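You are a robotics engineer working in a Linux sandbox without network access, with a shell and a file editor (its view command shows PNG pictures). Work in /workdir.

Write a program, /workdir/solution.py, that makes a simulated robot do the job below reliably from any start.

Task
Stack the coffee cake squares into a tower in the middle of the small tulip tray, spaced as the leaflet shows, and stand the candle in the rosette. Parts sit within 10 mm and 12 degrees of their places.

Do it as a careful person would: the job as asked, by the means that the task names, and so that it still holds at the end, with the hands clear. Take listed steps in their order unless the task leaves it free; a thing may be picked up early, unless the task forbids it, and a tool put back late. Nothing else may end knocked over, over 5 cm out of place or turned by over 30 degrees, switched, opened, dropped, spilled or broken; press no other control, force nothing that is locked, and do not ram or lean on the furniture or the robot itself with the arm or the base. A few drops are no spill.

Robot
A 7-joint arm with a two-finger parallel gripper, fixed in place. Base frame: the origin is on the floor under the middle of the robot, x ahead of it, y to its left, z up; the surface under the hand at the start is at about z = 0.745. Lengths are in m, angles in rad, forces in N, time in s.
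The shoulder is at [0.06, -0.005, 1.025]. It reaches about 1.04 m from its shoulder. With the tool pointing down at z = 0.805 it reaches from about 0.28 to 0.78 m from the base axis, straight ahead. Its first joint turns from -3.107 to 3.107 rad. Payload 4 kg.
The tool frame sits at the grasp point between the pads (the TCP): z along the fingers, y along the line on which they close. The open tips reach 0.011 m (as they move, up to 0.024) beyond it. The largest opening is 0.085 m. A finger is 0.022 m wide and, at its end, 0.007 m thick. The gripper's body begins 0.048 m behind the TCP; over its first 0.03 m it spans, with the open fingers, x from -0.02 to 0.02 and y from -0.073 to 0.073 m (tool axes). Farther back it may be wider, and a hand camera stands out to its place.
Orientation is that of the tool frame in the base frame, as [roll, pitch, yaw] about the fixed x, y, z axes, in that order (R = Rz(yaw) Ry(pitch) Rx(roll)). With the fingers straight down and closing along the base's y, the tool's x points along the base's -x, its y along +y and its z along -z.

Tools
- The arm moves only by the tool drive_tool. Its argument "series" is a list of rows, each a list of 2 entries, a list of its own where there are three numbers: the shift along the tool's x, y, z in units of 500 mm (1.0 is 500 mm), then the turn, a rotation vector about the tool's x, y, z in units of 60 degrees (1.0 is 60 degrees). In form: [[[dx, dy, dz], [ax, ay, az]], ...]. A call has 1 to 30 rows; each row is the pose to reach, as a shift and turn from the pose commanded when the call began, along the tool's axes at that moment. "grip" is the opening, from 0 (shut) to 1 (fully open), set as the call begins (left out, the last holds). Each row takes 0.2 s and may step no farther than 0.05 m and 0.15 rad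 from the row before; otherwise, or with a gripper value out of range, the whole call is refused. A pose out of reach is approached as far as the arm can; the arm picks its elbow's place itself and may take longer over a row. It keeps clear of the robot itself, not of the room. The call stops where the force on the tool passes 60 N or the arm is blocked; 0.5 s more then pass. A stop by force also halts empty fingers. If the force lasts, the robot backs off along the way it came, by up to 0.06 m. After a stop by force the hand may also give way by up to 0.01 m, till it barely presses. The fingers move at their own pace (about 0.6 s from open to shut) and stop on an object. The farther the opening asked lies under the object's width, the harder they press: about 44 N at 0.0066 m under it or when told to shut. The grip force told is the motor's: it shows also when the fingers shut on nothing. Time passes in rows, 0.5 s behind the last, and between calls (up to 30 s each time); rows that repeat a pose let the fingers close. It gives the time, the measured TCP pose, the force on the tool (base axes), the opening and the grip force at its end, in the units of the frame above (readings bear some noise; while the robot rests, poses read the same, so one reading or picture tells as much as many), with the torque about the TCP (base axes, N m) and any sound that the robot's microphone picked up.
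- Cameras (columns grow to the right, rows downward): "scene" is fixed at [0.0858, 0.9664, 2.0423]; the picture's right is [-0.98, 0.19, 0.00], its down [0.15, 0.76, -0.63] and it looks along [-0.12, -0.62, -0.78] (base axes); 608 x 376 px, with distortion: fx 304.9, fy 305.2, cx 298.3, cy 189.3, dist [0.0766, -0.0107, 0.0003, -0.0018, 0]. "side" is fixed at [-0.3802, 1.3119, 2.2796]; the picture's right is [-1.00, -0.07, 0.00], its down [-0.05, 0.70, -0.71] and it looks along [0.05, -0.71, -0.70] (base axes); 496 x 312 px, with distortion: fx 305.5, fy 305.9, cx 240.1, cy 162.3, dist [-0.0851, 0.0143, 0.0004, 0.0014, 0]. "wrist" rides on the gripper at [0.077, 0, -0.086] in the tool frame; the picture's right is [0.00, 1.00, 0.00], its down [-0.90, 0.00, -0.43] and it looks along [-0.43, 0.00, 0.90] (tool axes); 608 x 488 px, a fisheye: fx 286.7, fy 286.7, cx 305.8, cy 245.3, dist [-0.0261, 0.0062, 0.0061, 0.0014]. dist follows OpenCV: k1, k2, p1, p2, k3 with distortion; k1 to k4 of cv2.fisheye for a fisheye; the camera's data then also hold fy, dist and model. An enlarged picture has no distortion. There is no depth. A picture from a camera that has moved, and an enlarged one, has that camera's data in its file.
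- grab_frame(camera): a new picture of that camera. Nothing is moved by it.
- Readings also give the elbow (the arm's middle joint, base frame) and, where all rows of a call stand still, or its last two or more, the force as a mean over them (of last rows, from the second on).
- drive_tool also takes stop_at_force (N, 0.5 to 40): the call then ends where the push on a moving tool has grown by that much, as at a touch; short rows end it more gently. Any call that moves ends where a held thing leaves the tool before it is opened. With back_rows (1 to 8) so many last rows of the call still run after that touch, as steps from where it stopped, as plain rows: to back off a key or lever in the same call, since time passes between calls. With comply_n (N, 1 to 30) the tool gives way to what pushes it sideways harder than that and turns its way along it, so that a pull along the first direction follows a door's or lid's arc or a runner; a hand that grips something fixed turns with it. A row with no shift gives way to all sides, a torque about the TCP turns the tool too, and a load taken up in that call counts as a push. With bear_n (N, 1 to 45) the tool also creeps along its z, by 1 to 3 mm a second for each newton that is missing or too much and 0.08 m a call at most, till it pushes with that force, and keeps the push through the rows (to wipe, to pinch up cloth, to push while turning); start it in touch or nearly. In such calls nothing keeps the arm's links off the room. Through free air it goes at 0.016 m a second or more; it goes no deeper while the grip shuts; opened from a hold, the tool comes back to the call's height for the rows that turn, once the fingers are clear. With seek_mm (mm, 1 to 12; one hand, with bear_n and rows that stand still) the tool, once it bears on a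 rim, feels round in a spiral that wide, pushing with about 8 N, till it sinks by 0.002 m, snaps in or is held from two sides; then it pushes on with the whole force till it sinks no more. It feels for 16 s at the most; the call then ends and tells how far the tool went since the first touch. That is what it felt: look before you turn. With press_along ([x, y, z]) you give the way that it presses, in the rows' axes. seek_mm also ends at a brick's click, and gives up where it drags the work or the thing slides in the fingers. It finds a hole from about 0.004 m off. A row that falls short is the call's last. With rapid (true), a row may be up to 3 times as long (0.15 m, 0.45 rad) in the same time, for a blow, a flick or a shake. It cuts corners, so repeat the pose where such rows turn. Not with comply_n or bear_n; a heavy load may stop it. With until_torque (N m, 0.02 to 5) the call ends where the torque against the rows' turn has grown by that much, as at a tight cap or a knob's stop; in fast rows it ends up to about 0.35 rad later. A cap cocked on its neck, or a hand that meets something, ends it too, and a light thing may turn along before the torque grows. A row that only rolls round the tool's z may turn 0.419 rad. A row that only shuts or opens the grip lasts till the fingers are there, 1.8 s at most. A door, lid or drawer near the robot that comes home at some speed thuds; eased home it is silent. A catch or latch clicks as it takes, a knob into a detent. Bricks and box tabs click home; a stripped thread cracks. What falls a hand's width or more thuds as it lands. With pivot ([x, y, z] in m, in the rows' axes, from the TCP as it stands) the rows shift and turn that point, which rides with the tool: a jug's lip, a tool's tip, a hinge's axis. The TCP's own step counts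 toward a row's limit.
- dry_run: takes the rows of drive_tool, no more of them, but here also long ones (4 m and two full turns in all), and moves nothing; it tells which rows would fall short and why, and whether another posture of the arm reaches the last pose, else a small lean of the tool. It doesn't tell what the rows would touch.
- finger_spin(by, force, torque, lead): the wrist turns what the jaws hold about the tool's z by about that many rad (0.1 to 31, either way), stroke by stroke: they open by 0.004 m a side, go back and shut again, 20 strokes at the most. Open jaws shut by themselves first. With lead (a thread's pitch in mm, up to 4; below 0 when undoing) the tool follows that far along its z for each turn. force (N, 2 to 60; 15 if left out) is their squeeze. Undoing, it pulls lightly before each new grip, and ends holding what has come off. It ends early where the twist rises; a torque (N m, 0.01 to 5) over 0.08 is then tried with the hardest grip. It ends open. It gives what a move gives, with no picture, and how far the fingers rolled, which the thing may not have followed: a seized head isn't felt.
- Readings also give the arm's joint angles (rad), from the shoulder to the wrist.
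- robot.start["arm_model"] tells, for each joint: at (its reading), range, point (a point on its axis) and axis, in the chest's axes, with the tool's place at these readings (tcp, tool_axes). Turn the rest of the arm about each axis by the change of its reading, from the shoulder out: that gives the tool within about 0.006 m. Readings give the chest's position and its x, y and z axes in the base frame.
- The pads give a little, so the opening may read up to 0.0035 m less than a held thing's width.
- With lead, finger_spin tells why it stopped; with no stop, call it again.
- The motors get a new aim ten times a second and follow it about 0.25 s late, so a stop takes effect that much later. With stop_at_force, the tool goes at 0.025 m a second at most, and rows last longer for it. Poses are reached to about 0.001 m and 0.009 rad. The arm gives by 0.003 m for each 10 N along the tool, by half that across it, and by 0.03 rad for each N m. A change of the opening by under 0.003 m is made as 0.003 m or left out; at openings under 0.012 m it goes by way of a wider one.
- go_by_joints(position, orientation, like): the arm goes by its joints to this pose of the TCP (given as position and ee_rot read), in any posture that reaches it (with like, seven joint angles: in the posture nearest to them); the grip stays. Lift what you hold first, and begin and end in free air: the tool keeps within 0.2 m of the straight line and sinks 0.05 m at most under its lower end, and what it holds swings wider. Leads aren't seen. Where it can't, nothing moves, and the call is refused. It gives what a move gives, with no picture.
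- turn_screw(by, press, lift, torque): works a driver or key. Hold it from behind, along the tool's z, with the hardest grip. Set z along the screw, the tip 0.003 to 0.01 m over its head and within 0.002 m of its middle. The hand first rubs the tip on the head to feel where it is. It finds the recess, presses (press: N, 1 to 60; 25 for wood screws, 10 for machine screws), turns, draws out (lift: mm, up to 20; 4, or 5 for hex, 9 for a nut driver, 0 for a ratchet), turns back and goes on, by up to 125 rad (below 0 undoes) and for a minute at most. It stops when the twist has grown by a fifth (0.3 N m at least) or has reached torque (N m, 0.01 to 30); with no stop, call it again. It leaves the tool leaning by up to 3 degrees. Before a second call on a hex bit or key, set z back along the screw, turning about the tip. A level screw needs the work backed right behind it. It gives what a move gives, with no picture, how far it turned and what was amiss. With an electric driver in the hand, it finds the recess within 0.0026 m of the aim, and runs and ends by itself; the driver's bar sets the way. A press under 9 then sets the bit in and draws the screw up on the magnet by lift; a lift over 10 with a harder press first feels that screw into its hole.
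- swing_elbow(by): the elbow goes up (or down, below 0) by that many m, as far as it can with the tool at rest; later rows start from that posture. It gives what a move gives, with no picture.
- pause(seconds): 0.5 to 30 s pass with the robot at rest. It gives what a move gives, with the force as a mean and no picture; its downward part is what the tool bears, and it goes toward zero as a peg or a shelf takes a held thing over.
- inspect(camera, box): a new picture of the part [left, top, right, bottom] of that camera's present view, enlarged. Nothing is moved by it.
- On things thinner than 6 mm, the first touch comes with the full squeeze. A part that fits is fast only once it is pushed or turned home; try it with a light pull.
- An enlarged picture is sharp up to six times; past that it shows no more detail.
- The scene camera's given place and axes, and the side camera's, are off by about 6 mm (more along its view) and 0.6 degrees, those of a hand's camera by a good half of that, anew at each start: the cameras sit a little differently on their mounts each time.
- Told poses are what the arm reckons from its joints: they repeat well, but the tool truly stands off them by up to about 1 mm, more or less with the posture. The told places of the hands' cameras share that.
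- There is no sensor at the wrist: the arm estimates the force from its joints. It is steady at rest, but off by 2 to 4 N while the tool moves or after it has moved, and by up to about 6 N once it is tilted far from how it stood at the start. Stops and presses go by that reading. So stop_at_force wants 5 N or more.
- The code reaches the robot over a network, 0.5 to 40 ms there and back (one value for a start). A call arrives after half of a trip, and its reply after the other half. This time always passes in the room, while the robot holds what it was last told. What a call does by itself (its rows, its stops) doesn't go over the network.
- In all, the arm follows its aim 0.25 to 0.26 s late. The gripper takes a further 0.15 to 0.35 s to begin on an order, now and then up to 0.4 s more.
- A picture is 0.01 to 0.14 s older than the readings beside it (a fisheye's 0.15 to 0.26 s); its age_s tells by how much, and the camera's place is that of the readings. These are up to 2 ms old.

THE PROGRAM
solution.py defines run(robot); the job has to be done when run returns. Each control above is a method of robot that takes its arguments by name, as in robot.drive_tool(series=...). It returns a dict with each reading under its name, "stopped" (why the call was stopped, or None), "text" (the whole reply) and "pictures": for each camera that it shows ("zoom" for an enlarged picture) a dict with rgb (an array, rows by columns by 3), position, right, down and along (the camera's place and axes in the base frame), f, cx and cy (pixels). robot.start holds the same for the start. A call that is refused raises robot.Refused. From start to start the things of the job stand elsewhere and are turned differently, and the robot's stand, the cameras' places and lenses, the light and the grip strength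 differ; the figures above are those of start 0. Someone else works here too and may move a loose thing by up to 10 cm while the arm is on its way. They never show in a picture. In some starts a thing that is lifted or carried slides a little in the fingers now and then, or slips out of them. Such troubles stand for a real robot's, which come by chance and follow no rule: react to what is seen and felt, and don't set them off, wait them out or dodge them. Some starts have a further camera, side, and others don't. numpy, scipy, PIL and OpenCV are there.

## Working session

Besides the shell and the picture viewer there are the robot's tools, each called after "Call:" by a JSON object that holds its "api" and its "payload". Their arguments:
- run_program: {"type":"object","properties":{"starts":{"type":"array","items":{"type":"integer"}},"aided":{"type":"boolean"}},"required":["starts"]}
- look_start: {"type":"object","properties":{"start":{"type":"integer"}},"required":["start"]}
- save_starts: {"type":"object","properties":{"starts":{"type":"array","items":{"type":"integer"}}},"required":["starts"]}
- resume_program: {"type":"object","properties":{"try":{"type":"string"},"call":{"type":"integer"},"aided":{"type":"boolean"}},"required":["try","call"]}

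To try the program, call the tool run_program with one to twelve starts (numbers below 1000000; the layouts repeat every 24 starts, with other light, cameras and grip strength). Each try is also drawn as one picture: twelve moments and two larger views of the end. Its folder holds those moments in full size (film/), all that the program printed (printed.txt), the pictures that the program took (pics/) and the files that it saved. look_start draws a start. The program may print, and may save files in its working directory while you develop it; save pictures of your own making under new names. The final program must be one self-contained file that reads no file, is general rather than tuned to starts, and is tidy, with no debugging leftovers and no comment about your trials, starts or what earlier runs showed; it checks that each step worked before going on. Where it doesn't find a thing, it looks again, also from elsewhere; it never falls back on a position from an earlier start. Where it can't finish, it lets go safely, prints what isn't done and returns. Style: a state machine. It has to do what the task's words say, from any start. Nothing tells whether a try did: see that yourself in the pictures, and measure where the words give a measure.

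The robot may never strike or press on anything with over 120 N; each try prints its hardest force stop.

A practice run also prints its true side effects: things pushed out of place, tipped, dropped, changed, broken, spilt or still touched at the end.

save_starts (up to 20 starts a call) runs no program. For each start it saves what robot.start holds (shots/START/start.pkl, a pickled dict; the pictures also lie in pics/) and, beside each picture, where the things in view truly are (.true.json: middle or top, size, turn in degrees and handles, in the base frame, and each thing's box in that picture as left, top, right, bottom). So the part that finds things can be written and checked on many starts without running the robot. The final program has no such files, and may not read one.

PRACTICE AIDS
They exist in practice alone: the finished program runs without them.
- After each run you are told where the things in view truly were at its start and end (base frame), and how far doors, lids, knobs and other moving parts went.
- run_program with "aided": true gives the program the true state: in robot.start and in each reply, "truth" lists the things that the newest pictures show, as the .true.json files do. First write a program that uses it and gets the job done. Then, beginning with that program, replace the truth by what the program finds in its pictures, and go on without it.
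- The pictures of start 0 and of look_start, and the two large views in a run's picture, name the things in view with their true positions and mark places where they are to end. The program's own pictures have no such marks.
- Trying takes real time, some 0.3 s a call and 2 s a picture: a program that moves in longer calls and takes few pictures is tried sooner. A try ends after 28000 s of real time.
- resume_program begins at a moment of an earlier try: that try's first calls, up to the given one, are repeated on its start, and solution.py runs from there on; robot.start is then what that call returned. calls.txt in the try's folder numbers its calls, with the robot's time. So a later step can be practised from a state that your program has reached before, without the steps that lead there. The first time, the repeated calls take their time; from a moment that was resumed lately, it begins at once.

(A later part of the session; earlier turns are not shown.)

```bash
cd /workdir && cat src/c_planning.py src/d_arm.py
```

```text
# ---------------------------------------------------------------- planning

DOWN = np.diag([1.0, -1.0, -1.0])
ORIGIN = Frame(np.zeros(3), np.eye(3))
SHOULDER_JOINT = np.array([0.06, 0.0, 1.025])
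WRIST_JOINT = np.array([0.0, 0.0, -0.3095])
UPPER_ARM, FOREARM, FULL_STRETCH = 0.421, 0.314, 0.712
ROW_SHIFT, ROW_TURN = 0.036, 0.115
LEANS = np.array([0, 0.1, 0.2, 0.3, 0.42, 0.55, 0.7, 0.85, 1.05])
AMPLE_ROOM, SNUG_ROOM, LEAST_ROOM = 0.008, -0.0015, -0.005     # between shapes that are a little too large


@dataclass(frozen=True)
class Handling:
    """How a sort of thing is taken and set down."""
    width: float
    openings: tuple     # on the way in, roomiest first
    grip: float
    release: float
    squeeze: tuple      # least and most finger force of a sound hold
    depth: float        # from the TCP to the thing's centre
    lean: float         # the tool's lean that shows it best
    slack: float        # how far beside its place it may be set to give the fingers room
    hover: float        # heights over the end pose at which the hand stops to look
    before_taking: float
    before_setting: float
    gap: float          # how far over its place it is let go


CAKE_HANDLING = Handling(width=0.048, openings=(0.062, 0.054), grip=0.0444, release=0.052, squeeze=(0.75, 6),
                         depth=0.02, lean=0.0, slack=0.002,
                         hover=0.06, before_taking=0.026, before_setting=0.008, gap=0.0005)
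CANDLE_HANDLING = Handling(width=0.01, openings=(0.034, 0.022), grip=0.008, release=0.024, squeeze=(1.5, 60),
                           depth=0.012, lean=-0.4, slack=0.0,
                           hover=0.07, before_taking=0.05, before_setting=0.021, gap=0.003)


def handling(thing):
    return CANDLE_HANDLING if thing.kind == "candle" else CAKE_HANDLING


def tool_axes(yaw, roll, lean):
    """The tool points down, leaning away from the camera's side by `lean` and rolled about the level."""
    return Rotation.from_euler("ZXY", [yaw, roll, -lean]).as_matrix() @ DOWN


def attitude(tool):
    """Yaw, roll and lean; the yaw lies within half a turn of the arm's bearing."""
    x, y, z = tool.axes.T
    bearing = np.arctan2(*(tool.centre - SHOULDER_JOINT)[1::-1])
    return np.array([bearing + wrap(np.arctan2(y[0], -y[1]) - bearing), np.arcsin(np.clip(-y[2], -1, 1)),
                     np.arctan2(x[2], -z[2])])


def apart(one, other):
    """Distance and angle between two frames."""
    cosine = (np.trace(one.axes.T @ other.axes) - 1) / 2
    return np.linalg.norm(one.centre - other.centre), np.arccos(np.clip(cosine, -1, 1))


def raised(tool, height):
    """Backed upward in the plane of the pads."""
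    closing = tool.axes[:, 1]
    return tool.shifted(height * unit(UP - closing[2] * closing))


def strain(tool):
    """How awkward the pose is for the arm with its elbow up; infinite where it is out of reach."""
    wrist = tool.out(WRIST_JOINT) - SHOULDER_JOINT
    stretch, bearing = np.linalg.norm(wrist), np.arctan2(wrist[1], wrist[0])
    yaw, roll, lean = attitude(tool)
    if not 0.28 < stretch < FULL_STRETCH or abs(lean) > 1.35 or abs(roll) > 0.7:
        return np.inf
    slope = np.arcsin(wrist[2] / stretch) - np.arccos(
        (stretch ** 2 + FOREARM ** 2 - UPPER_ARM ** 2) / (2 * stretch * FOREARM))
    x, y, z = (np.cos(slope) * spokes(bearing) + np.sin(slope) * UP) @ tool.axes
    bend, twist = np.arccos(z), max(abs(np.arctan2(y, x)), abs(wrap(yaw - bearing)))
    if not 0.3 < bend < 1.9 or twist > 2.7:
        return np.inf
    return 0.03 * twist + 0.3 * lean ** 2 + 0.3 * abs(roll) + 5 * max(0, stretch - 0.68) + max(0, 0.5 - bend)


def within_reach(tool):
    """The pose, drawn toward the base as far as its height demands."""
    wrist = tool.out(WRIST_JOINT) - SHOULDER_JOINT
    excess = np.hypot(*wrist[:2]) - np.sqrt(max(FULL_STRETCH ** 2 - wrist[2] ** 2, 0.1))
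    return tool.shifted(-max(excess, 0) * unit(wrist * [1, 1, 0]))


def between(start, end):
    """The poses after `start` on the straight way to `end`, each one row from the last."""
    first, last = attitude(start), attitude(end)
    rows = max(apart(start, end)[0] / ROW_SHIFT, np.abs(last - first).sum() / ROW_TURN, 1)
    return [Frame(start.centre + share * (end.centre - start.centre), tool_axes(*(first + share * (last - first))))
            for share in np.linspace(0, 1, int(np.ceil(rows)) + 1)[1:]]


def leaning_less(pose, ends):
    """The pose, the more upright the farther it has turned from both ends, so that the wrist does not flip."""
    yaw, roll, lean = attitude(pose)
    most = max(0.2, *(abs(end_lean) - abs(end_yaw - yaw) for end_yaw, _, end_lean in map(attitude, ends)))
    return replace(pose, axes=tool_axes(yaw, roll, np.clip(lean, -most - 0.25, most)))


@lru_cache(maxsize=None)
def hand_skin(opening):
    """Points on the fingers, and on the bulkier parts up to the wrist, in the tool's frame."""
    boxes = hand_boxes(ORIGIN, opening)
    wrist = Box(-0.28 * UP, np.eye(3), np.array([0.05, 0.05, 0.08]))
    return (np.vstack([box.skin(0.007) for box in boxes[:-3]]),
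            np.vstack([box.skin(0.018) for box in boxes[-3:] + [wrist]]))


class Obstacles:
    """The things that the hand must keep off, each with all the space below it."""

    def __init__(self, things):
        columns = [box.column() for thing in things for box in thing.boxes] or [Box(-UP, np.eye(3), 0 * UP)]
        self.centres, self.axes, self.halves = (np.array([getattr(column, name) for column in columns])
                                                for name in ("centre", "axes", "half"))

    def beyond(self, points, margin):
        """How far the points lie outside each column near them, along its axes."""
        radii = np.hypot(*self.halves.T[:2])[:, None] + 2 * margin
        corners = np.c_[self.centres[:, :2] - radii, self.centres[:, :2] + radii]
        tops = self.centres[:, 2] + self.halves[:, 2] + margin
        low, high = points.min(0), points.max(0)
        near = (corners[:, :2] < high[:2]).all(1) & (corners[:, 2:] > low[:2]).all(1) & (tops > low[2])
        points = points[points[:, 2] < tops[near].max(initial=0)]
        return np.abs((points - self.centres[near, None]) @ self.axes[near]) - self.halves[near, None]

    def room(self, tool, shape):
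        """The least distance of `shape` from the things and from the back, which lies behind what is gripped."""
        points = tool.out(shape)
        beyond = self.beyond(points, AMPLE_ROOM)
        distances = np.linalg.norm(np.maximum(beyond, 0), axis=-1) + np.minimum(beyond.max(-1), 0)
        back = max(BACK_LIMIT, tool.centre[0] + 0.02) + BACK_SLOPE * (points[:, 2] - TABLE_HEIGHT)
        return min(distances.min(initial=AMPLE_ROOM), (back - points[:, 0]).min())

    def lift(self, points, margin=0.016):
        """How far the points must rise to pass over everything."""
        beyond = self.beyond(points, margin)
        above = beyond[..., 2][(beyond[..., :2] < margin).all(-1)]
        return max(margin - above.min(initial=margin), TABLE_HEIGHT + 0.055 - points[:, 2].min())

    def route(self, start, end, shape):
        """Poses that take `shape` (points in the tool's frame) up, over everything and down to `end`."""
        poses = [start] + [leaning_less(pose, (start, end)) for pose in between(start, end)]
        for _ in range(2):
            needed = maximum_filter([pose.centre[2] + self.lift(pose.out(shape)) for pose in poses], 3)
            heights = np.minimum(np.maximum.accumulate(needed), np.maximum.accumulate(needed[::-1])[::-1])
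            poses = [within_reach(pose.shifted(UP * (height - pose.centre[2])))
                     for pose, height in zip(poses, heights)]
        dwell = poses[:1] * 2 if poses[0].centre[2] > start.centre[2] + 0.01 else []
        return dwell + poses + [end]

    def fit_hand(self, tool, opening, slack, least_room=LEAST_ROOM):
        """The cost of having the hand there, and the best pose within `slack` along the closing line."""
        fingers, bulk = hand_skin(opening)
        headroom = tool.out(bulk)[:, 2].min() - TABLE_HEIGHT
        tries = []
        for shift in (0, slack, -slack) if slack > 0 else (0,):
            pose = tool.shifted(shift * tool.axes[:, 1])
            room = min(self.room(pose, fingers), self.room(pose, bulk) - 0.004 * (headroom < 0.08))
            cost = 60 * (AMPLE_ROOM - room) + 500 * max(-room, 0) + 25 * abs(shift) + 10 * max(0.08 - headroom, 0)
            tries.append((cost if room > least_room and headroom > 0.018 else np.inf, pose))
            if room > AMPLE_ROOM / 2:
                break
        return min(tries, key=lambda entry: entry[0])


def grasps(thing):
    """Tool poses whose pads lie flat on the thing and stay off the surface under it."""
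    x, y, z = thing.axes.T
    spots, upward, deepest = [thing.centre], UP, CAKE_HALF[2] - 0.001
    if thing.kind != "candle":
        closings = [x, -x, y, -y]
    elif thing.tilt < 0.25:
        closings = spokes(np.radians(np.arange(0, 360, 30)))
    else:
        closings = np.outer([1, -1], unit(np.cross(z, UP)))
        spots, upward, deepest = thing.out(np.outer([0, -0.016, 0.016], UP)), unit(UP - z[2] * z), WAX_RADIUS
    manner = handling(thing)
    fingers, _ = hand_skin(manner.grip)
    for spot, closing, lean in product(spots, closings, np.r_[LEANS, -LEANS[1:]]):
        axes = tool_axes(np.arctan2(closing[0], -closing[1]), -np.arcsin(np.clip(closing[2], -1, 1)), lean)
        tool = Frame(spot - manner.depth * axes[:, 2], axes)
        yield tool.shifted(upward * max(((spot - tool.out(fingers)) @ upward).max() - deepest, 0))


def equivalents(goal):
    """The turns of an upright thing that look the same."""
    count = 12 if goal.kind == "candle" else 4
    return [replace(goal, axes=turn(UP * 2 * np.pi * k / count) @ goal.axes) for k in range(count)]


def ways_to_rest(cake, spot):
    """Poses from which it comes to rest on the spot: upright, or on a side if it is upside down now."""
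    tips = (0,) if cake.tilt < 0.9 else (0, 0.5) if cake.tilt < 2.3 else (np.pi / 2, np.pi / 2 + 0.25)
    attitudes = [turn(UP * yaw * np.pi / 4) @ turn([tip, 0, 0]) @ turn(UP * quarter * np.pi / 2)
                 for tip in tips for yaw in range(8) for quarter in range(4 if tip else 1)]
    return [replace(cake, centre=spot + UP * Box(UP, axes, CAKE_HALF).height, axes=axes) for axes in attitudes]


def facing_robot(thing, spot):
    """The fallen thing as it lies, but on the spot and with its top toward the robot, where it is easily righted."""
    x, y, _ = thing.axes[:, 2]
    return replace(thing, centre=spot + UP * thing.body.height, axes=turn(UP * np.arctan2(y, -x)) @ thing.axes)


def blind(goal, drop):
    """Whether the camera would see the standing candle end on, and the fingers would hide its spike."""
    return goal.kind == "candle" and goal.tilt < 0.25 and attitude(drop)[2] > 0.1


def misfit(thing, goal):
    """How far it is from its place, as a share of what the task allows."""
    if thing.kind == "candle":
        offset, angle = thing.out(UP * COLLAR_FOOT) - goal.out(UP * COLLAR_FOOT), thing.tilt
    else:
        offset, angle = thing.centre - goal.centre, np.hypot(wrap(thing.yaw - goal.yaw, np.pi / 2), thing.tilt)
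    return max(np.linalg.norm(offset * [1, 1, 0.6]) / 0.01, angle / np.radians(12))


def in_the_way(thing, others, depth=0.0):
    """Those of the others that would meet the thing on its way straight up, by more than `depth`."""
    skin = thing.body.shifted(0.006 * UP).skin(0.008)
    return [other for other in others if other is not thing
            and min(box.column().distance(skin).min() for box in other.boxes) < -depth]


def lying_on(thing, others):
    return [other for other in in_the_way(thing, others, 0.004) if other.centre[2] > thing.centre[2] + 0.008]


@dataclass
class Move:
    """Takes `thing` at the tool pose `grasp` and sets it down as `goal` at the tool pose `drop`."""
    thing: Frame
    grasp: Frame
    opening: float
    goal: Frame
    drop: Frame
    cost: float


class Planner:
    """Chooses grasps and drops that leave the hand room; poses that went wrong before cost more."""

    def __init__(self):
        self.failures = []
        self.least_room = SNUG_ROOM     # what the fingers need to come in at a thing

    def effort(self, tool, hover):
        cost = max(strain(tool), strain(raised(tool, hover)))
        if np.isfinite(cost):
            gaps = (apart(tool, failure) for failure in self.failures)
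            cost += 0.7 * sum(distance < 0.02 and angle < 0.25 for distance, angle in gaps)
        return cost

    def drop(self, held, goals, obstacles, tool):
        """The best goal and tool pose for a thing that sits in the hand as `held`, or None."""
        manner, options = handling(held), []
        for goal in goals:
            drop = ORIGIN.carried(held, goal)
            cost = self.effort(drop, manner.hover) + 0.3 * apart(drop, tool)[1]
            if np.isfinite(cost):
                crowding, drop = obstacles.fit_hand(drop, manner.release, manner.slack)
                options.append((cost + crowding, held.carried(ORIGIN, drop), drop))
        cost, goal, drop = min(options, key=lambda option: option[0], default=(np.inf, None, None))
        return (goal, drop) if np.isfinite(cost) else None

    def move(self, tasks, scene):
        """The best move among `tasks`, pairs of a thing and its possible goals, or None."""
        options = []
        for thing, goals in tasks:
            manner, obstacles = handling(thing), Obstacles([other for other in scene if other is not thing])
            for grasp in grasps(thing):
                cost = self.effort(grasp, manner.hover) + 0.4 * abs(attitude(grasp)[2] - manner.lean)
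                for goal in goals if np.isfinite(cost) else ():
                    drop = grasp.carried(thing, goal)
                    if not blind(goal, drop):
                        options.append((cost + self.effort(drop, manner.hover), thing, grasp, goal, drop, obstacles))
        moves, takings = [], {}
        for cost, thing, grasp, goal, drop, obstacles in sorted(options, key=lambda option: option[0]):
            if cost >= min((move.cost for move in moves), default=np.inf):
                break
            manner = handling(thing)
            if grasp not in takings:
                takings[grasp] = self.taking(grasp, manner, obstacles)
            crowding, pose, opening = takings[grasp]
            if np.isfinite(crowding):
                crowding += obstacles.fit_hand(drop, manner.release, manner.slack)[0]
            if np.isfinite(crowding):
                moves.append(Move(thing, pose, opening, goal, drop, cost + crowding))
        return min(moves, key=lambda move: move.cost, default=None)

    def taking(self, grasp, manner, obstacles):
        """Cost, tool pose and opening of the roomiest way to come in at this grasp."""
        ways = []
        for k, opening in enumerate(manner.openings):
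            cost, pose = obstacles.fit_hand(grasp, opening, (opening - manner.width) / 2 - 0.0035, self.least_room)
            ways.append((cost + 0.25 * k, pose, opening))
        return min(ways, key=lambda way: way[0])


# ---------------------------------------------------------------- the arm

FULL_OPENING, FINGER_STEP = 0.085, 0.0032
TOUCH = 7.0


class Upset(Exception):
    """A step did not work; `spot` is where to look for what has changed."""

    def __init__(self, what, spot):
        super().__init__(what)
        self.spot = spot


class Arm:
    """The robot's controls in terms of frames. `held` is the thing in the hand, in the tool's frame."""

    def __init__(self, robot):
        self.robot = robot
        self.mount, self.white = np.zeros(6), np.ones(3, np.float32)
        self.held = None
        self.read(robot.start)

    def read(self, reply):
        self.tool = Frame(np.array(reply["position"], float), Rotation.from_euler("xyz", reply["ee_rot"]).as_matrix())
        self.opening, self.squeeze, self.stopped = reply["width"], reply["finger_force"], reply["stopped"]
        *_, self.wrist_bend, self.wrist_roll = reply["joint angles"]

    def call(self, control, **arguments):
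        try:
            self.read(control(**arguments))
        except self.robot.Refused as refusal:
            raise Upset(f"a call was refused ({refusal})", self.tool.centre) from refusal

    @property
    def cargo(self):
        return self.held and self.held.carried(ORIGIN, self.tool)

    @property
    def shape(self):
        """Points on the hand and its cargo, in the tool's frame."""
        parts = list(hand_skin(round(self.opening, 3)))
        if self.held:
            body = self.held.part(SPIKE_TIP, WICK_TOP, COLLAR_RADIUS) if self.held.kind == "candle" else self.held.body
            parts.append(body.skin(0.01))
        return np.vstack(parts)

    @property
    def contorted(self):
        """Whether the wrist has rolled to its end or, with nothing held, has flipped over."""
        return abs(self.wrist_roll) > 3 or self.wrist_bend < 0 and not self.held

    def unfold(self, tool):
        """Goes by the joints into the elbow-up posture that all later moves keep."""
        self.call(self.robot.go_by_joints, position=tool.centre.tolist(),
                  orientation=Rotation.from_matrix(tool.axes).as_euler("xyz").tolist(),
                  like=[0, 0.4, 0, 1.4, 0, 1.1, 0])

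    def drive(self, poses, **options):
        rows = [[(self.tool.local(pose.centre) / 0.5).tolist(),
                 (Rotation.from_matrix(self.tool.axes.T @ pose.axes).as_rotvec() / (np.pi / 3)).tolist()]
                for pose in poses]
        self.call(self.robot.drive_tool, series=rows, **options)

    def follow(self, waypoints, gently=False):
        """Moves through the waypoints and comes to rest on the last; gently, it stops at a touch."""
        end, options = waypoints[-1], {"stop_at_force": TOUCH} if gently else {}
        ahead = [pose for start, stop in zip([self.tool] + waypoints, waypoints) for pose in between(start, stop)]
        for _ in range(8):
            rows = (between(self.tool, ahead[0]) + ahead[1:] + [end])[:30]
            self.drive(rows, **options)
            if self.stopped:
                self.review_stop()
            gaps = [distance + 0.2 * angle for distance, angle in (apart(self.tool, pose) for pose in ahead[:30])]
            ahead = ahead[len(gaps) - np.argmin(gaps[::-1]):] or [end]
            distance, angle = apart(self.tool, end)
            if len(ahead) == 1 and (distance < 0.0008 and angle < 0.01 or len(rows) == 2 and distance < 0.002):
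                return
        raise Upset("the arm did not reach its pose", end.centre)

    def review_stop(self):
        """A light grip may feel empty for a moment; any other stop is an upset."""
        reason = self.stopped
        if not (self.held and "left the tool" in reason):
            raise Upset(f"the arm was stopped ({reason})", self.tool.centre)
        self.wait_for_fingers()
        if not self.feels_cargo():
            self.check_cargo(self.look(), [])

    def set_opening(self, opening):
        self.drive([self.tool], grip=opening / FULL_OPENING)

    def wait_for_fingers(self):
        """Waits till the fingers have come to rest, and tells whether they have."""
        readings = []
        for _ in range(12):
            self.call(self.robot.pause, seconds=0.5)
            readings = readings[-2:] + [(self.opening, self.squeeze)]
            if len(readings) == 3 and (np.ptp(readings, axis=0) < [0.0012, 1.5 + 0.2 * self.squeeze]).all():
                self.opening, self.squeeze = np.mean(readings, axis=0)
                return True
        return False

    def close(self, manner):
        """Closes in small steps, so that the pads arrive slowly, and tells whether the hold is sound."""
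        least, most = manner.squeeze
        self.set_opening(manner.grip + FINGER_STEP)
        for opening in (manner.grip, manner.grip, manner.grip - FINGER_STEP):
            self.set_opening(opening)
            steady = self.wait_for_fingers()
            if self.squeeze > least:
                return steady and self.squeeze < most and self.opening < manner.width + 0.002
        return False

    def feels_cargo(self):
        return self.squeeze > 0.6 * handling(self.held).squeeze[0]

    def look(self):
        picture = self.robot.grab_frame(camera="wrist")["pictures"]["wrist"]
        return View(picture, hand_boxes(self.tool, self.opening)[:-2], self.mount, self.white)

    def check_cargo(self, view, others):
        """Measures how the cargo sits in the hand, or raises an upset if it is gone."""
        cargo, closing = self.cargo, self.tool.axes[:, 1]
        upward = unit(UP - closing[2] * closing)
        axes = np.array([np.cross(closing, upward), closing, upward]).T
        sights = sights_of([view], others)
        sighting = sight(cargo, sights, IN_HAND, axes)
        if not sighting.sure:
            guesses = [cargo, climb(cargo, sights, SLID, axes)]
            sighting = best_of([sight_near(guess, sights, IN_HAND, axes, (0, 2)) for guess in guesses])
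        seen = sighting.sure and apart(sighting.thing, cargo)[0] < 0.03
        if seen and sighting.points >= 20:
            self.held = sighting.thing.carried(self.tool, ORIGIN)
        if not seen and not self.feels_cargo():
            self.held = None
            raise Upset(f"the {name_of(cargo)} slipped out of the fingers", self.tool.centre)
```

```bash
cd /workdir && cat src/z_debug.py; cat ed.py; ls runs | tail -30
```

```text
# ================================================================ DEBUG (not part of the final program)
import builtins as _b, pickle as _pickle, time as _time, traceback as _tb, os as _os
_out = open(_os.environ.get('DBG_OUT', 'out.txt'), 'w')
np.set_printoptions(precision=1, suppress=True, linewidth=200)
def _log(*a): _b.print(*a, file=_out, flush=True)
def print(*a): _log('>>>>', *a); _b.print(*[str(x)[:90] for x in a])
class _Rec:
    def __init__(s, robot):
        s.r = robot; s.Refused = robot.Refused; s.start = robot.start; s.n = 0; s.truth = []; s.time = 0
        s.f = open('replies.pkl', 'wb') if not _os.environ.get('DBG_OUT') else None; s.keep('start', {}, robot.start)
    def keep(s, name, kw, r):
        if s.f:
            q = dict(r); q['pictures'] = {c: {k: v for k, v in p.items() if k != 'rgb'} for c, p in r.get('pictures', {}).items()}
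            _pickle.dump((name, kw, q), s.f); s.f.flush()
    def __getattr__(s, name):
        def f(**kw):
            s.n += 1
            if s.n > 1600: raise SystemError('debug call limit')
            r = _fault(s, kw) if name == 'drive_tool' and _armed else getattr(s.r, name)(**kw); s.keep(name, kw, r); s.time = r.get('time', s.time)
            if name == 'grab_frame': s.truth = r.get('truth') or []
            extra = [l for l in r['text'].split('\n') if l.startswith(('heard', 'fell', 'row', 'short')) or 'short' in l]
            if r['stopped'] or extra: _log('     !! call', s.n, name, (r['stopped'] or '')[:60], extra, r.get('width'), r.get('finger_force'), r.get('wrist_force'))
            return r
        return f
_K = dict(choc='chocolate', whit='white', coff='coffee', rose='rosette', birt='candle', smal='tray')
def _err(t):
    kind = getattr(t, 'kind', 'tray'); T = [x for x in _R.truth if _K.get(x['name'][:4]) == kind]
    s = '%s %s y%.0f t%.0f' % (kind[:5], np.round(t.centre * 1e3).astype(int), np.degrees(wrap(t.yaw, np.pi / 2)), np.degrees(t.tilt))
    if not T: return s
    c = t.out(UP * dict(rosette=.007, candle=-.012, tray=.0165).get(kind, 0))
    x = min(T, key=lambda x: np.linalg.norm(x['centre'] - c))
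    return s + ' err %s y%.0f (true tilt %d)' % ((c - x['centre']) * 1e3, np.degrees(wrap(t.yaw - np.radians(x['yaw']), np.pi / 2)), x['tilt'])
def _wrap(cls, name, before=None, after=None):
    g = getattr(cls, name)
    def f(s, *a, **k):
        if before: before(s, *a)
        r = g(s, *a, **k)
        if after: after(s, r, *a)
        return r
    f.__name__ = name; setattr(cls, name, f)
for _n in 'start find_tray search approach grip carry lower release check wind_up'.split():
    _wrap(Job, _n, lambda s, n=_n: _log('[%d %.0fs] %s' % (_R.n, _R.time, n), *([s.searches[0][0] * 1e3] if n == 'search' else [])))
_wrap(Job, 'find_tray', after=lambda s, r: s.tray and _log('   tray', _err(s.tray), 'mount', s.arm.mount * 1e3, 'white', s.arm.white * 100))
_wrap(Job, 'update_tray', after=lambda s, r, v: _log('   tray', _err(s.tray)))
def _things(s, r, v, area, thorough):
    for t in s.things:
        if within(area, t): _log('     ', _err(t))
    _log('   missing', dict(s.missing))
_wrap(Job, 'update_things', after=_things)
_wrap(Job, 'choose_move', after=lambda s, r, p, sp: _log('MOVE', p, s.place, s.move and (_err(s.move.thing), 'grasp', np.round(attitude(s.move.grasp), 2).tolist(), s.move.opening, 'drop', np.round(attitude(s.move.drop), 2).tolist(), round(s.move.cost, 2))))
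_last = [None]
def _note(g):
    def f(*a, **k):
        r = g(*a, **k); _last[0] = r; return r
    return f
sight_near = _note(sight_near); sight = _note(sight); fit_tray = _note(fit_tray)
def _ev(): x = _last[0]; return 'c%.2f s%.2f n%d' % (getattr(x, 'colour', 0), x.support, x.points)
_wrap(Job, 'find_again', after=lambda s, r, t, v: _log('     seen', _err(r), _ev(), *(['misfit %.2f' % misfit(r, s.goal(s.place))] if s.place is not None and misfit(r, s.goal(s.place)) < 2 else [])))
_wrap(Job, 'check_tray', after=lambda s, r, v: _log('     tray', _ev(), _last[0].step * 1e3))
_wrap(Arm, 'check_cargo', after=lambda s, r, *a: _log('     held', _err(s.cargo), 'in hand', s.held.centre * 1e3, _ev(), s.opening, s.squeeze))
_wrap(Arm, 'wait_for_fingers', after=lambda s, r: _log('     fingers', r, round(s.opening, 4), round(s.squeeze, 1)))
_wrap(Job, 'recover', lambda s, u, st: _log('     last evidence', _last[0] and _ev()))
import re as _re
_start = int((_re.findall(r'start(\d+)', _os.getcwd()) or [0])[-1]); _rng = np.random.default_rng(_start)
_armed, _count = [], Counter()
_plan = {}
if 2000 <= _start < 2100: _plan = {int(k): _rng.uniform(0.3, 1) for k in _rng.choice(14, 3, replace=False) + 1}
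if 3000 <= _start < 3100: _plan = {int(k): _rng.uniform(0.4, 1.2) for k in _rng.choice(14, 5, replace=False) + 1}
if 3100 <= _start < 3200: _plan = {15: _rng.uniform(0.3, 0.8), 14: _rng.uniform(0.6, 1.2), int(_rng.integers(10, 14)): 1}
if 2100 <= _start < 2200: _plan = {15: _rng.uniform(0.3, 1)}
def _arm_fault(s):
    if s.arm.held and s.place is not None and s.place + 1 in _plan: _armed.append((_plan.pop(s.place + 1), s.arm.opening, handling(s.arm.held)))
    if 2200 <= _start < 2300 and s.place in (3, 10) and not _count[s.place]:
        _count[s.place] = 1; new = s.tray.nudged(np.r_[_rng.uniform(-.05, .05, 2), 0, 0, 0, _rng.uniform(-.3, .3)]); _log('FAULT tray belief', (new.centre - s.tray.centre) * 1e3)
        s.things = [t.carried(s.tray, new) if s.tray.holds(t) else t for t in s.things]; s.tray = new
_wrap(Job, 'carry', _arm_fault)
def _fault(s, kw):
    share, opening, manner = _armed.pop(); rows = kw['series']; k = max(1, int(share * len(rows)))
    s.r.drive_tool(series=rows[:k]); still = [[[0, 0, 0], [0, 0, 0]]]
    tip = _rng.uniform(0.7, 1.0) if 3000 <= _start < 3200 else 0
    if tip: s.r.drive_tool(series=[[[0, 0, -.02], [0, 0, 0]]]); s.r.drive_tool(series=[[[0, 0, 0], [0, tip * j / 8 / 1.047, 0]] for j in range(1, 9)])
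    s.r.drive_tool(series=still, grip=(manner.release + .008) / .085); s.r.pause(seconds=1.0)
    if tip: s.r.drive_tool(series=[[[0, 0, 0], [0, -tip * j / 8 / 1.047, 0]] for j in range(1, 9)])
    r = dict(s.r.drive_tool(series=still, grip=manner.grip / .085)); r['stopped'] = 'the held thing left the tool'; _log('FAULT drop at', r['position'])
    return r
_run = run
def run(robot):
    global _R
    _R = _Rec(robot); t = _time.time()
    try: _run(_R)
    except Exception: _log(_tb.format_exc()); raise
    _log('calls', _R.n, 'time', _R.time, 'real', round(_time.time() - t))
def sub(f, a, b):
    f = '/workdir/src/' + f
    s = open(f).read(); assert s.count(a) == 1, (f, a, s.count(a)); open(f, 'w').write(s.replace(a, b))
033_start2000
033_start2003
033_start2100
033_start2200
034_start112
034_start21
034_start22
034_start23
035_start21
035_start3000
035_start3001
035_start3002
036_start3001
036_start3003
036_start3100
036_start3101
037_start3001
037_start3003
037_start3100
037_start3101
038_start3001
038_start3003
038_start3100
038_start3101
039_start2101
039_start2102
039_start2103
039_start2104
039_start3001
039_start3101
```

```bash
cd /workdir && for r in 2101 2103; do echo == $r; awk '/FAULT/{f=1} f' runs/039_start$r/out.txt | cut -c1-190 | grep -v '^      \(choc\|whit\|coff\)' | head -110; done
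```

```text
== 2101
FAULT drop at [0.6853, -0.273, 0.9262]
     !! call 445 drive_tool the held thing left the tool [] 0.0077 0.0 [1.1, -0.2, 1.4]
     fingers True 0.0077 0.1
     last evidence c0.00 s0.28 n31
>>>> carry: the candle slipped out of the fingers
[449 583s] search [ 685.3 -273.   745. ]
      candl [ 689 -242  775] y1 t64 err [ 0.8  1.3 -1.3] y13 (true tilt 67)
   missing {}
MOVE 14 14 ('candl [ 689 -242  775] y1 t64 err [ 0.8  1.3 -1.3] y13 (true tilt 67)', 'grasp', [-1.57, 0.0, 0.2], 0.034, 'drop', [-1.62, -0.0, -0.91], np.float64(0.57))
[459 600s] approach
     seen candl [ 688 -243  775] y1 t64 err [ 0.1  0.6 -1.1] y13 (true tilt 67) c0.91 s1.00 n54
     seen candl [ 689 -243  775] y1 t64 err [ 0.5  0.4 -0.9] y13 (true tilt 67) c0.91 s0.98 n54
     seen candl [ 689 -242  776] y1 t64 err [ 0.7  0.8 -0.8] y13 (true tilt 67) c0.91 s0.92 n54
[467 615s] grip
     fingers True 0.0099 23.1
[473 622s] carry
[475 627s] lower
     held candl [579 -61 977] y-0 t1 err [ 1.1  0.7 -0.1] y29 (true tilt 3) in hand [-6.6 -0.4 20.3] c0.91 s0.93 n33 0.0099 22.8
     tray c0.00 s0.78 n76 [ 3.1 -2.2 -2.5]
     seen roset [581 -62 838] y-0 t0 err [ 1.7 -1.7 -1.1] y-0 (true tilt 0) c0.90 s0.84 n56
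     held candl [580 -62 929] y0 t0 err [1.2 1.2 0.6] y29 (true tilt 3) in hand [-6.7 -0.6 20.4] c0.91 s0.95 n33 0.0099 23.4
     tray c0.00 s0.92 n67 [ 2.6 -3.4 -3.3]
     seen roset [580 -62 838] y0 t1 err [ 1.1 -2.  -1.5] y0 (true tilt 0) c0.93 s0.76 n52
     !! call 479 drive_tool stopped in row 2: the force on the tool changed by as much a [] 0.0099 23.1 [-1.4, 0.5, 2.6]
     last evidence c0.93 s0.76 n52
>>>> lower: the arm was stopped (stopped in row 2: the force on the tool changed by as much as was asked; the commanded pose now lies on the row's line, as far along as the tool got)
[479 631s] search [578.1 -83.1 745. ]
     held candl [560 -98 949] y41 t57 err [ 1.2  0.6 -1.7] y16 (true tilt 60) in hand [-7.9 -0.5 20.5] c0.81 s1.00 n33 0.0099 23.4
     held candl [ 591 -102  914] y37 t58 err [ 0.2  0.6 -1.1] y16 (true tilt 60) in hand [-7.8 -0.4 20.1] c0.91 s0.97 n33 0.0099 23.5
     held candl [597 -69 950] y38 t60 err [-0.5  0.2 -0.5] y15 (true tilt 61) in hand [-7.4 -0.4 19.7] c0.73 s0.94 n33 0.0099 23.3
     held candl [564 -62 937] y35 t60 err [-1.3  0.5  4.1] y16 (true tilt 61) in hand [-6.   0.1 15.4] c0.91 s0.91 n33 0.0099 23.4
   tray tray [580 -60 745] y1 t0 err [-0.   0.3  0.4] y1 (true tilt 0)
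      roset [579 -59 836] y-1 t0 err [-0.1  0.8 -2.6] y-1 (true tilt 0)
   missing {}
[489 650s] carry
[491 663s] lower
     held candl [582 -58 975] y-30 t2 err [-0.5 -1.2  0. ] y29 (true tilt 1) in hand [-6.8 -0.4 18.4] c0.91 s0.94 n33 0.0099 23.5
     last evidence c0.00 s0.74 n62
>>>> lower: the tray has moved
[492 663s] search [580.  -59.7 745. ]
     held candl [563 -75 951] y43 t62 err [ 0.2 -0.   0.3] y15 (true tilt 60) in hand [-7.4 -0.3 19.4] c0.82 s0.91 n33 0.0099 23.7
     held candl [594 -78 920] y40 t61 err [ 0.4  0.6 -0.1] y16 (true tilt 60) in hand [-7.4 -0.1 19.7] c0.91 s1.00 n33 0.0099 23.3
     held candl [598 -44 949] y41 t59 err [-0.4  0.5 -0.1] y16 (true tilt 59) in hand [-7.3 -0.4 21.2] c0.70 s1.00 n33 0.0099 22.8
     held candl [566 -41 927] y38 t59 err [-0.1 -0.7 -0.5] y17 (true tilt 59) in hand [-7.7 -0.5 21.1] c0.91 s0.91 n33 0.0099 23.2
   tray tray [580 -59 745] y1 t0 err [-0.   0.6  0.4] y1 (true tilt 0)
      roset [579 -60 834] y-1 t0 err [ 0.   0.3 -4.9] y-1 (true tilt 0)
   missing {}
[502 680s] carry
[504 694s] lower
     held candl [579 -60 974] y30 t0 err [ 0.3 -0.5  0.1] y30 (true tilt 0) in hand [-7.4 -0.8 20.9] c0.91 s0.94 n33 0.0099 23.3
     last evidence c0.00 s0.90 n42
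>>>> lower: the tray has moved
[505 694s] search [580.  -59.4 745. ]
     held candl [563 -76 948] y44 t59 err [ 1.  -0.6  0.1] y17 (true tilt 59) in hand [-7.6 -0.7 20.9] c0.82 s0.94 n33 0.0099 23.8
     held candl [594 -78 925] y40 t59 err [ 0.9  1.4 -0.9] y17 (true tilt 59) in hand [-7.7 -0.7 20.8] c0.90 s1.00 n33 0.0099 23.0
     held candl [598 -44 948] y42 t57 err [-0.5  0.7 -0.5] y17 (true tilt 59) in hand [-7.8 -0.7 21.3] c0.70 s0.97 n33 0.0099 23.7
     held candl [566 -41 926] y37 t57 err [-0.2 -0.7 -0.8] y16 (true tilt 59) in hand [-7.6 -0.5 21. ] c0.91 s0.94 n33 0.0099 23.3
   tray tray [580 -59 745] y1 t0 err [-0.   0.6  0.4] y1 (true tilt 0)
      roset [579 -60 835] y-1 t0 err [ 0.   0.2 -4.2] y-1 (true tilt 0)
   missing {}
[514 711s] carry
[515 715s] lower
     held candl [579 -60 975] y-30 t0 err [ 0.8 -1.  -0.2] y30 (true tilt 2) in hand [-7.1 -0.5 20.9] c0.91 s0.95 n33 0.0099 23.0
     tray c0.00 s1.00 n42 [-3.  1. -2.]
     seen roset [579 -61 836] y0 t0 err [-0.4 -1.1 -2.8] y0 (true tilt 0) c0.88 s0.98 n53
     held candl [579 -61 927] y-30 t1 err [ 0.2 -0.7  0.1] y30 (true tilt 2) in hand [-7.6 -0.3 20.7] c0.91 s0.94 n33 0.0099 23.3
     last evidence c0.00 s0.45 n44
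>>>> lower: the tray has moved
[518 718s] search [580.  -59.4 745. ]
     held candl [566 -41 928] y37 t56 err [-0.6 -0.5 -1.4] y16 (true tilt 59) in hand [-7.4 -0.5 20.9] c0.91 s0.88 n33 0.0099 23.2
     held candl [598 -44 949] y42 t56 err [-0.5  0.7 -1. ] y17 (true tilt 59) in hand [-7.6 -0.8 21.3] c0.74 s0.95 n33 0.0099 23.3
     held candl [594 -78 929] y39 t57 err [ 0.7  1.1 -0.7] y16 (true tilt 59) in hand [-7.8 -0.3 21.2] c0.91 s1.00 n33 0.0099 23.3
     held candl [563 -75 949] y44 t58 err [ 0.2 -0.  -0.4] y17 (true tilt 59) in hand [-7.7 -0.4 21.4] c0.84 s0.94 n33 0.0099 23.7
   tray tray [580 -60 745] y1 t0 err [-0.2  0.5  0.4] y1 (true tilt 0)
      roset [579 -60 834] y-1 t0 err [-0.2  0.2 -4.9] y-1 (true tilt 0)
   missing {}
[526 734s] carry
[528 747s] lower
     held candl [579 -62 974] y30 t1 err [ 0.8 -1.9 -0.3] y30 (true tilt 1) in hand [-8.2  0.  22.6] c0.91 s0.79 n33 0.0099 23.0
     last evidence c0.00 s0.59 n62
>>>> lower: the tray has moved
[529 747s] search [579.8 -59.5 745. ]
     held candl [566 -40 926] y37 t57 err [ 0.4 -0.9 -1. ] y16 (true tilt 59) in hand [-7.8 -0.5 21.6] c0.91 s0.88 n33 0.0099 23.5
     held candl [597 -45 948] y42 t57 err [-1.2  0.6 -1. ] y17 (true tilt 59) in hand [-7.7 -0.6 21.3] c0.75 s0.94 n33 0.0099 22.8
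     held candl [594 -77 926] y40 t58 err [ 0.7  1.  -0.7] y17 (true tilt 59) in hand [-7.7 -0.6 20.9] c0.91 s1.00 n33 0.0099 23.4
     held candl [563 -75 948] y43 t59 err [ 1.2  0.3 -0.2] y16 (true tilt 59) in hand [-7.7 -0.6 20.8] c0.79 s0.97 n33 0.0099 23.5
   tray tray [580 -60 745] y1 t0 err [-0.   0.5  0.4] y1 (true tilt 0)
      roset [579 -60 835] y-0 t0 err [-0.1  0.  -4.3] y-0 (true tilt 0)
   missing {}
[538 764s] carry
[540 776s] lower
     held candl [578 -60 975] y-0 t1 err [-0.2 -0.7 -0.4] y30 (true tilt 1) in hand [-7.5 -0.4 20.7] c0.91 s0.94 n33 0.0099 22.9
     tray c0.00 s0.64 n74 [-2.6 -0.7 -4.9]
     seen roset [578 -59 836] y0 t0 err [-1.4  1.1 -2.5] y0 (true tilt 0) c0.92 s0.87 n51
     held candl [577 -58 927] y-0 t1 err [-0.5 -0.5 -0.7] y30 (true tilt 2) in hand [-7.3 -0.6 20.7] c0.91 s0.91 n33 0.0099 23.4
     tray c0.00 s0.81 n65 [-2.4  0.9 -4.1]
     seen roset [578 -58 837] y0 t1 err [-0.9  2.4 -1.6] y0 (true tilt 0) c0.93 s0.78 n53
     !! call 544 drive_tool stopped in row 2: the force on the tool changed by as much a [] 0.0099 23.3 [1.4, -2.2, -0.7]
     last evidence c0.93 s0.78 n53
>>>> lower: the arm was stopped (stopped in row 2: the force on the tool changed by as much as was asked; the commanded pose now lies on the row's line, as far along as the tool got)
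[544 781s] search [579.7 -35.4 745. ]
     held candl [566 -18 913] y40 t58 err [-0.6 -0.7 -1.4] y16 (true tilt 61) in hand [-8.3 -0.5 20.5] c0.91 s0.99 n33 0.0099 23.2
     held candl [596 -21 949] y44 t59 err [-1.   0.5 -0.6] y16 (true tilt 60) in hand [-8.4 -0.6 20.8] c0.71 s0.98 n33 0.0099 23.5
     held candl [594 -52 933] y42 t60 err [ 0.1  0.8 -0.4] y16 (true tilt 61) in hand [-8.7 -0.7 20.8] c0.91 s1.00 n33 0.0099 22.8
     held candl [563 -51 949] y-44 t60 err [ 1.   0.7 -0.9] y16 (true tilt 61) in hand [-8.5 -0.2 20.7] c0.75 s0.89 n33 0.0099 22.8
   tray tray [580 -59 745] y1 t0 err [0.2 0.6 0.4] y1 (true tilt 0)
      roset [580 -60 837] y-1 t0 err [ 0.6 -0.2 -2.1] y-1 (true tilt 0)
   missing {}
[556 801s] carry
[558 813s] lower
== 2103
FAULT drop at [0.5508, -0.0949, 0.9884]
     !! call 454 drive_tool the held thing left the tool [] 0.0076 0.1 [0.4, 1.3, 2.9]
     fingers True 0.0076 0.1
     last evidence c0.00 s0.55 n19
>>>> carry: the candle slipped out of the fingers
[458 596s] search [550.8 -94.9 745. ]
   tray tray [541 -85 745] y6 t0 err [-0.  -0.7  0.4] y0 (true tilt 0)
      roset [540 -85 837] y4 t0 err [ 0.  -0.6 -1.8] y-2 (true tilt 0)
      candl [483  18 777] y4 t52 err [-0.8  1.  -0.8] y16 (true tilt 52)
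   missing {}
MOVE 14 14 ('candl [483  18 777] y4 t52 err [-0.8  1.  -0.8] y16 (true tilt 52)', 'grasp', [1.76, -0.0, 0.1], 0.034, 'drop', [-1.38, 0.0, -0.81], np.float64(0.48))
[467 615s] approach
     seen candl [484  17 777] y4 t52 err [-0.1 -0.2 -0.4] y16 (true tilt 52) c0.91 s1.00 n54
     seen candl [484  16 777] y4 t52 err [-0.1 -0.2  0.1] y16 (true tilt 52) c0.91 s0.98 n54
     seen candl [484  17 778] y4 t52 err [ 0.2 -0.   0.6] y16 (true tilt 52) c0.91 s0.98 n54
[475 632s] grip
     fingers True 0.01 19.2
[482 639s] carry
[485 650s] lower
     held candl [540 -84 977] y0 t2 err [ 0.5 -0.1  1. ] y4 (true tilt 0) in hand [-7.7 -0.3 18.7] c0.91 s0.94 n34 0.01 18.9
     tray c0.00 s0.69 n55 [ 1.6 -1.4  2.4]
     seen roset [541 -87 838] y6 t0 err [ 1.2 -2.6 -0.8] y-0 (true tilt 0) c0.91 s0.92 n52
     held candl [541 -88 929] y0 t1 err [ 1.  -0.8  0.8] y4 (true tilt 1) in hand [-7.3 -0.5 18.7] c0.91 s0.94 n34 0.01 19.4
     tray c0.00 s0.68 n56 [ 1.7 -1.6  2.4]
     seen roset [541 -87 838] y6 t1 err [ 1.1 -3.4 -0.9] y0 (true tilt 0) c0.93 s0.96 n50
     !! call 489 drive_tool stopped in row 2: the force on the tool changed by as much a [] 0.01 19.3 [-0.8, 2.9, 0.1]
     last evidence c0.93 s0.96 n50
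>>>> lower: the arm was stopped (stopped in row 2: the force on the tool changed by as much as was asked; the commanded pose now lies on the row's line, as far along as the tool got)
[489 654s] search [ 544.9 -106.2  745. ]
     held candl [ 526 -120  951] y28 t48 err [ 1.1  0.5 -0. ] y14 (true tilt 51) in hand [-8.2 -0.3 18.6] c0.70 s0.94 n34 0.01 18.9
     held candl [ 558 -126  915] y24 t48 err [ 0.6 -0.3  0.6] y15 (true tilt 50) in hand [-7.4 -0.  18.4] c0.71 s0.97 n34 0.01 19.2
     held candl [564 -94 951] y26 t47 err [-0.4 -1.  -0.1] y15 (true tilt 50) in hand [-8.   0.3 18.6] c0.55 s0.94 n34 0.01 19.2
     held candl [533 -86 943] y22 t46 err [ 1.  -0.5 -0.1] y14 (true tilt 50) in hand [-8.   0.1 18.3] c0.91 s1.00 n34 0.01 18.2
   tray tray [541 -85 745] y6 t0 err [-0.  -0.6  0.4] y0 (true tilt 0)
      roset [540 -84 838] y6 t0 err [ 0.1 -0.  -1. ] y-0 (true tilt 0)
   missing {}
[498 672s] carry
[501 685s] lower
     held candl [540 -84 978] y-30 t2 err [ 0.5 -1.   0. ] y3 (true tilt 4) in hand [-7.5 -0.1 18.4] c0.91 s0.91 n34 0.01 19.0
     tray c0.00 s0.85 n66 [-1.2 -1.6 -0.2]
     seen roset [540 -87 838] y6 t0 err [-0.4 -3.  -0.8] y-0 (true tilt 0) c0.90 s0.98 n55
     held candl [540 -88 929] y-30 t0 err [ 0.5 -0.8  0.9] y3 (true tilt 2) in hand [-7.5 -0.  18.3] c0.91 s0.94 n34 0.01 19.1
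     tray c0.00 s0.84 n67 [-2.  -1.5 -0.8]
     seen roset [539 -87 838] y6 t1 err [-0.6 -2.8 -1. ] y-0 (true tilt 0) c0.91 s0.94 n54
     !! call 505 drive_tool stopped in row 2: the force on the tool changed by as much a [] 0.01 19.2 [0.0, 2.1, 2.1]
     last evidence c0.91 s0.94 n54
>>>> lower: the arm was stopped (stopped in row 2: the force on the tool changed by as much as was asked; the commanded pose now lies on the row's line, as far along as the tool got)
[505 689s] search [ 533.9 -105.3  745. ]
     held candl [ 516 -119  952] y28 t48 err [ 1.1 -0.1  0.8] y14 (true tilt 51) in hand [-8.5 -0.2 18.2] c0.70 s0.94 n34 0.01 19.3
     held candl [ 546 -125  915] y24 t48 err [0.1 0.7 0.7] y14 (true tilt 51) in hand [-8.2 -0.  18.1] c0.71 s0.97 n34 0.01 19.4
     held candl [553 -93 952] y26 t48 err [-1.  -0.9 -0.1] y14 (true tilt 51) in hand [-8.7 -0.1 18.4] c0.56 s0.87 n34 0.01 19.6
     held candl [523 -86 942] y22 t48 err [ 0.5 -1.   0.2] y15 (true tilt 51) in hand [-8.8 -0.2 18.5] c0.91 s0.96 n34 0.01 19.5
   tray tray [541 -85 745] y7 t0 err [-0.2 -0.5  0.4] y1 (true tilt 0)
      roset [540 -84 838] y5 t0 err [ 0.2  0.1 -1.1] y-1 (true tilt 0)
   missing {}
[515 707s] carry
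[517 720s] lower
     held candl [540 -83 976] y30 t1 err [ 0.2 -0.4  0.1] y-1 (true tilt 0) in hand [-7.6 -0.4 19.9] c0.91 s0.96 n34 0.01 19.7
     tray c0.00 s0.97 n65 [-3.5 -1.7  1.5]
     seen roset [539 -86 838] y7 t1 err [-0.9 -2.1 -1.3] y1 (true tilt 0) c0.91 s0.95 n54
     held candl [540 -86 929] y30 t1 err [-0.2 -0.5  0.9] y-1 (true tilt 1) in hand [-7.9  0.1 19.8] c0.91 s0.92 n34 0.01 19.4
     tray c0.00 s1.00 n51 [-3.6 -0.8 -0.3]
     seen roset [539 -86 839] y7 t1 err [-1.1 -1.9 -0.5] y1 (true tilt 0) c0.90 s0.94 n62
[521 724s] release
     fingers True 0.024 0.1
[526 730s] check
     tray c0.00 s0.97 n70 [-2.4 -1.5  2.1]
     seen candl [538 -85 910] y30 t2 err [-3.  -2.4  2.4] y-1 (true tilt 6) c0.91 s0.94 n47 misfit 0.20
[527 730s] search [540.8 -84.5 745. ]
   tray tray [541 -85 745] y6 t0 err [-0.1 -0.8  0.4] y0 (true tilt 0)
      candl [541 -82 909] y30 t5 err [0.1 0.4 0.9] y-1 (true tilt 6)
      roset [540 -86 837] y5 t0 err [ 0.2  0.  -1.6] y-1 (true tilt 0)
   missing {}
[537 747s] wind_up
>>>> Done: the tower stands and the candle is in the rosette.
calls 538 time 752.8 real 756
```

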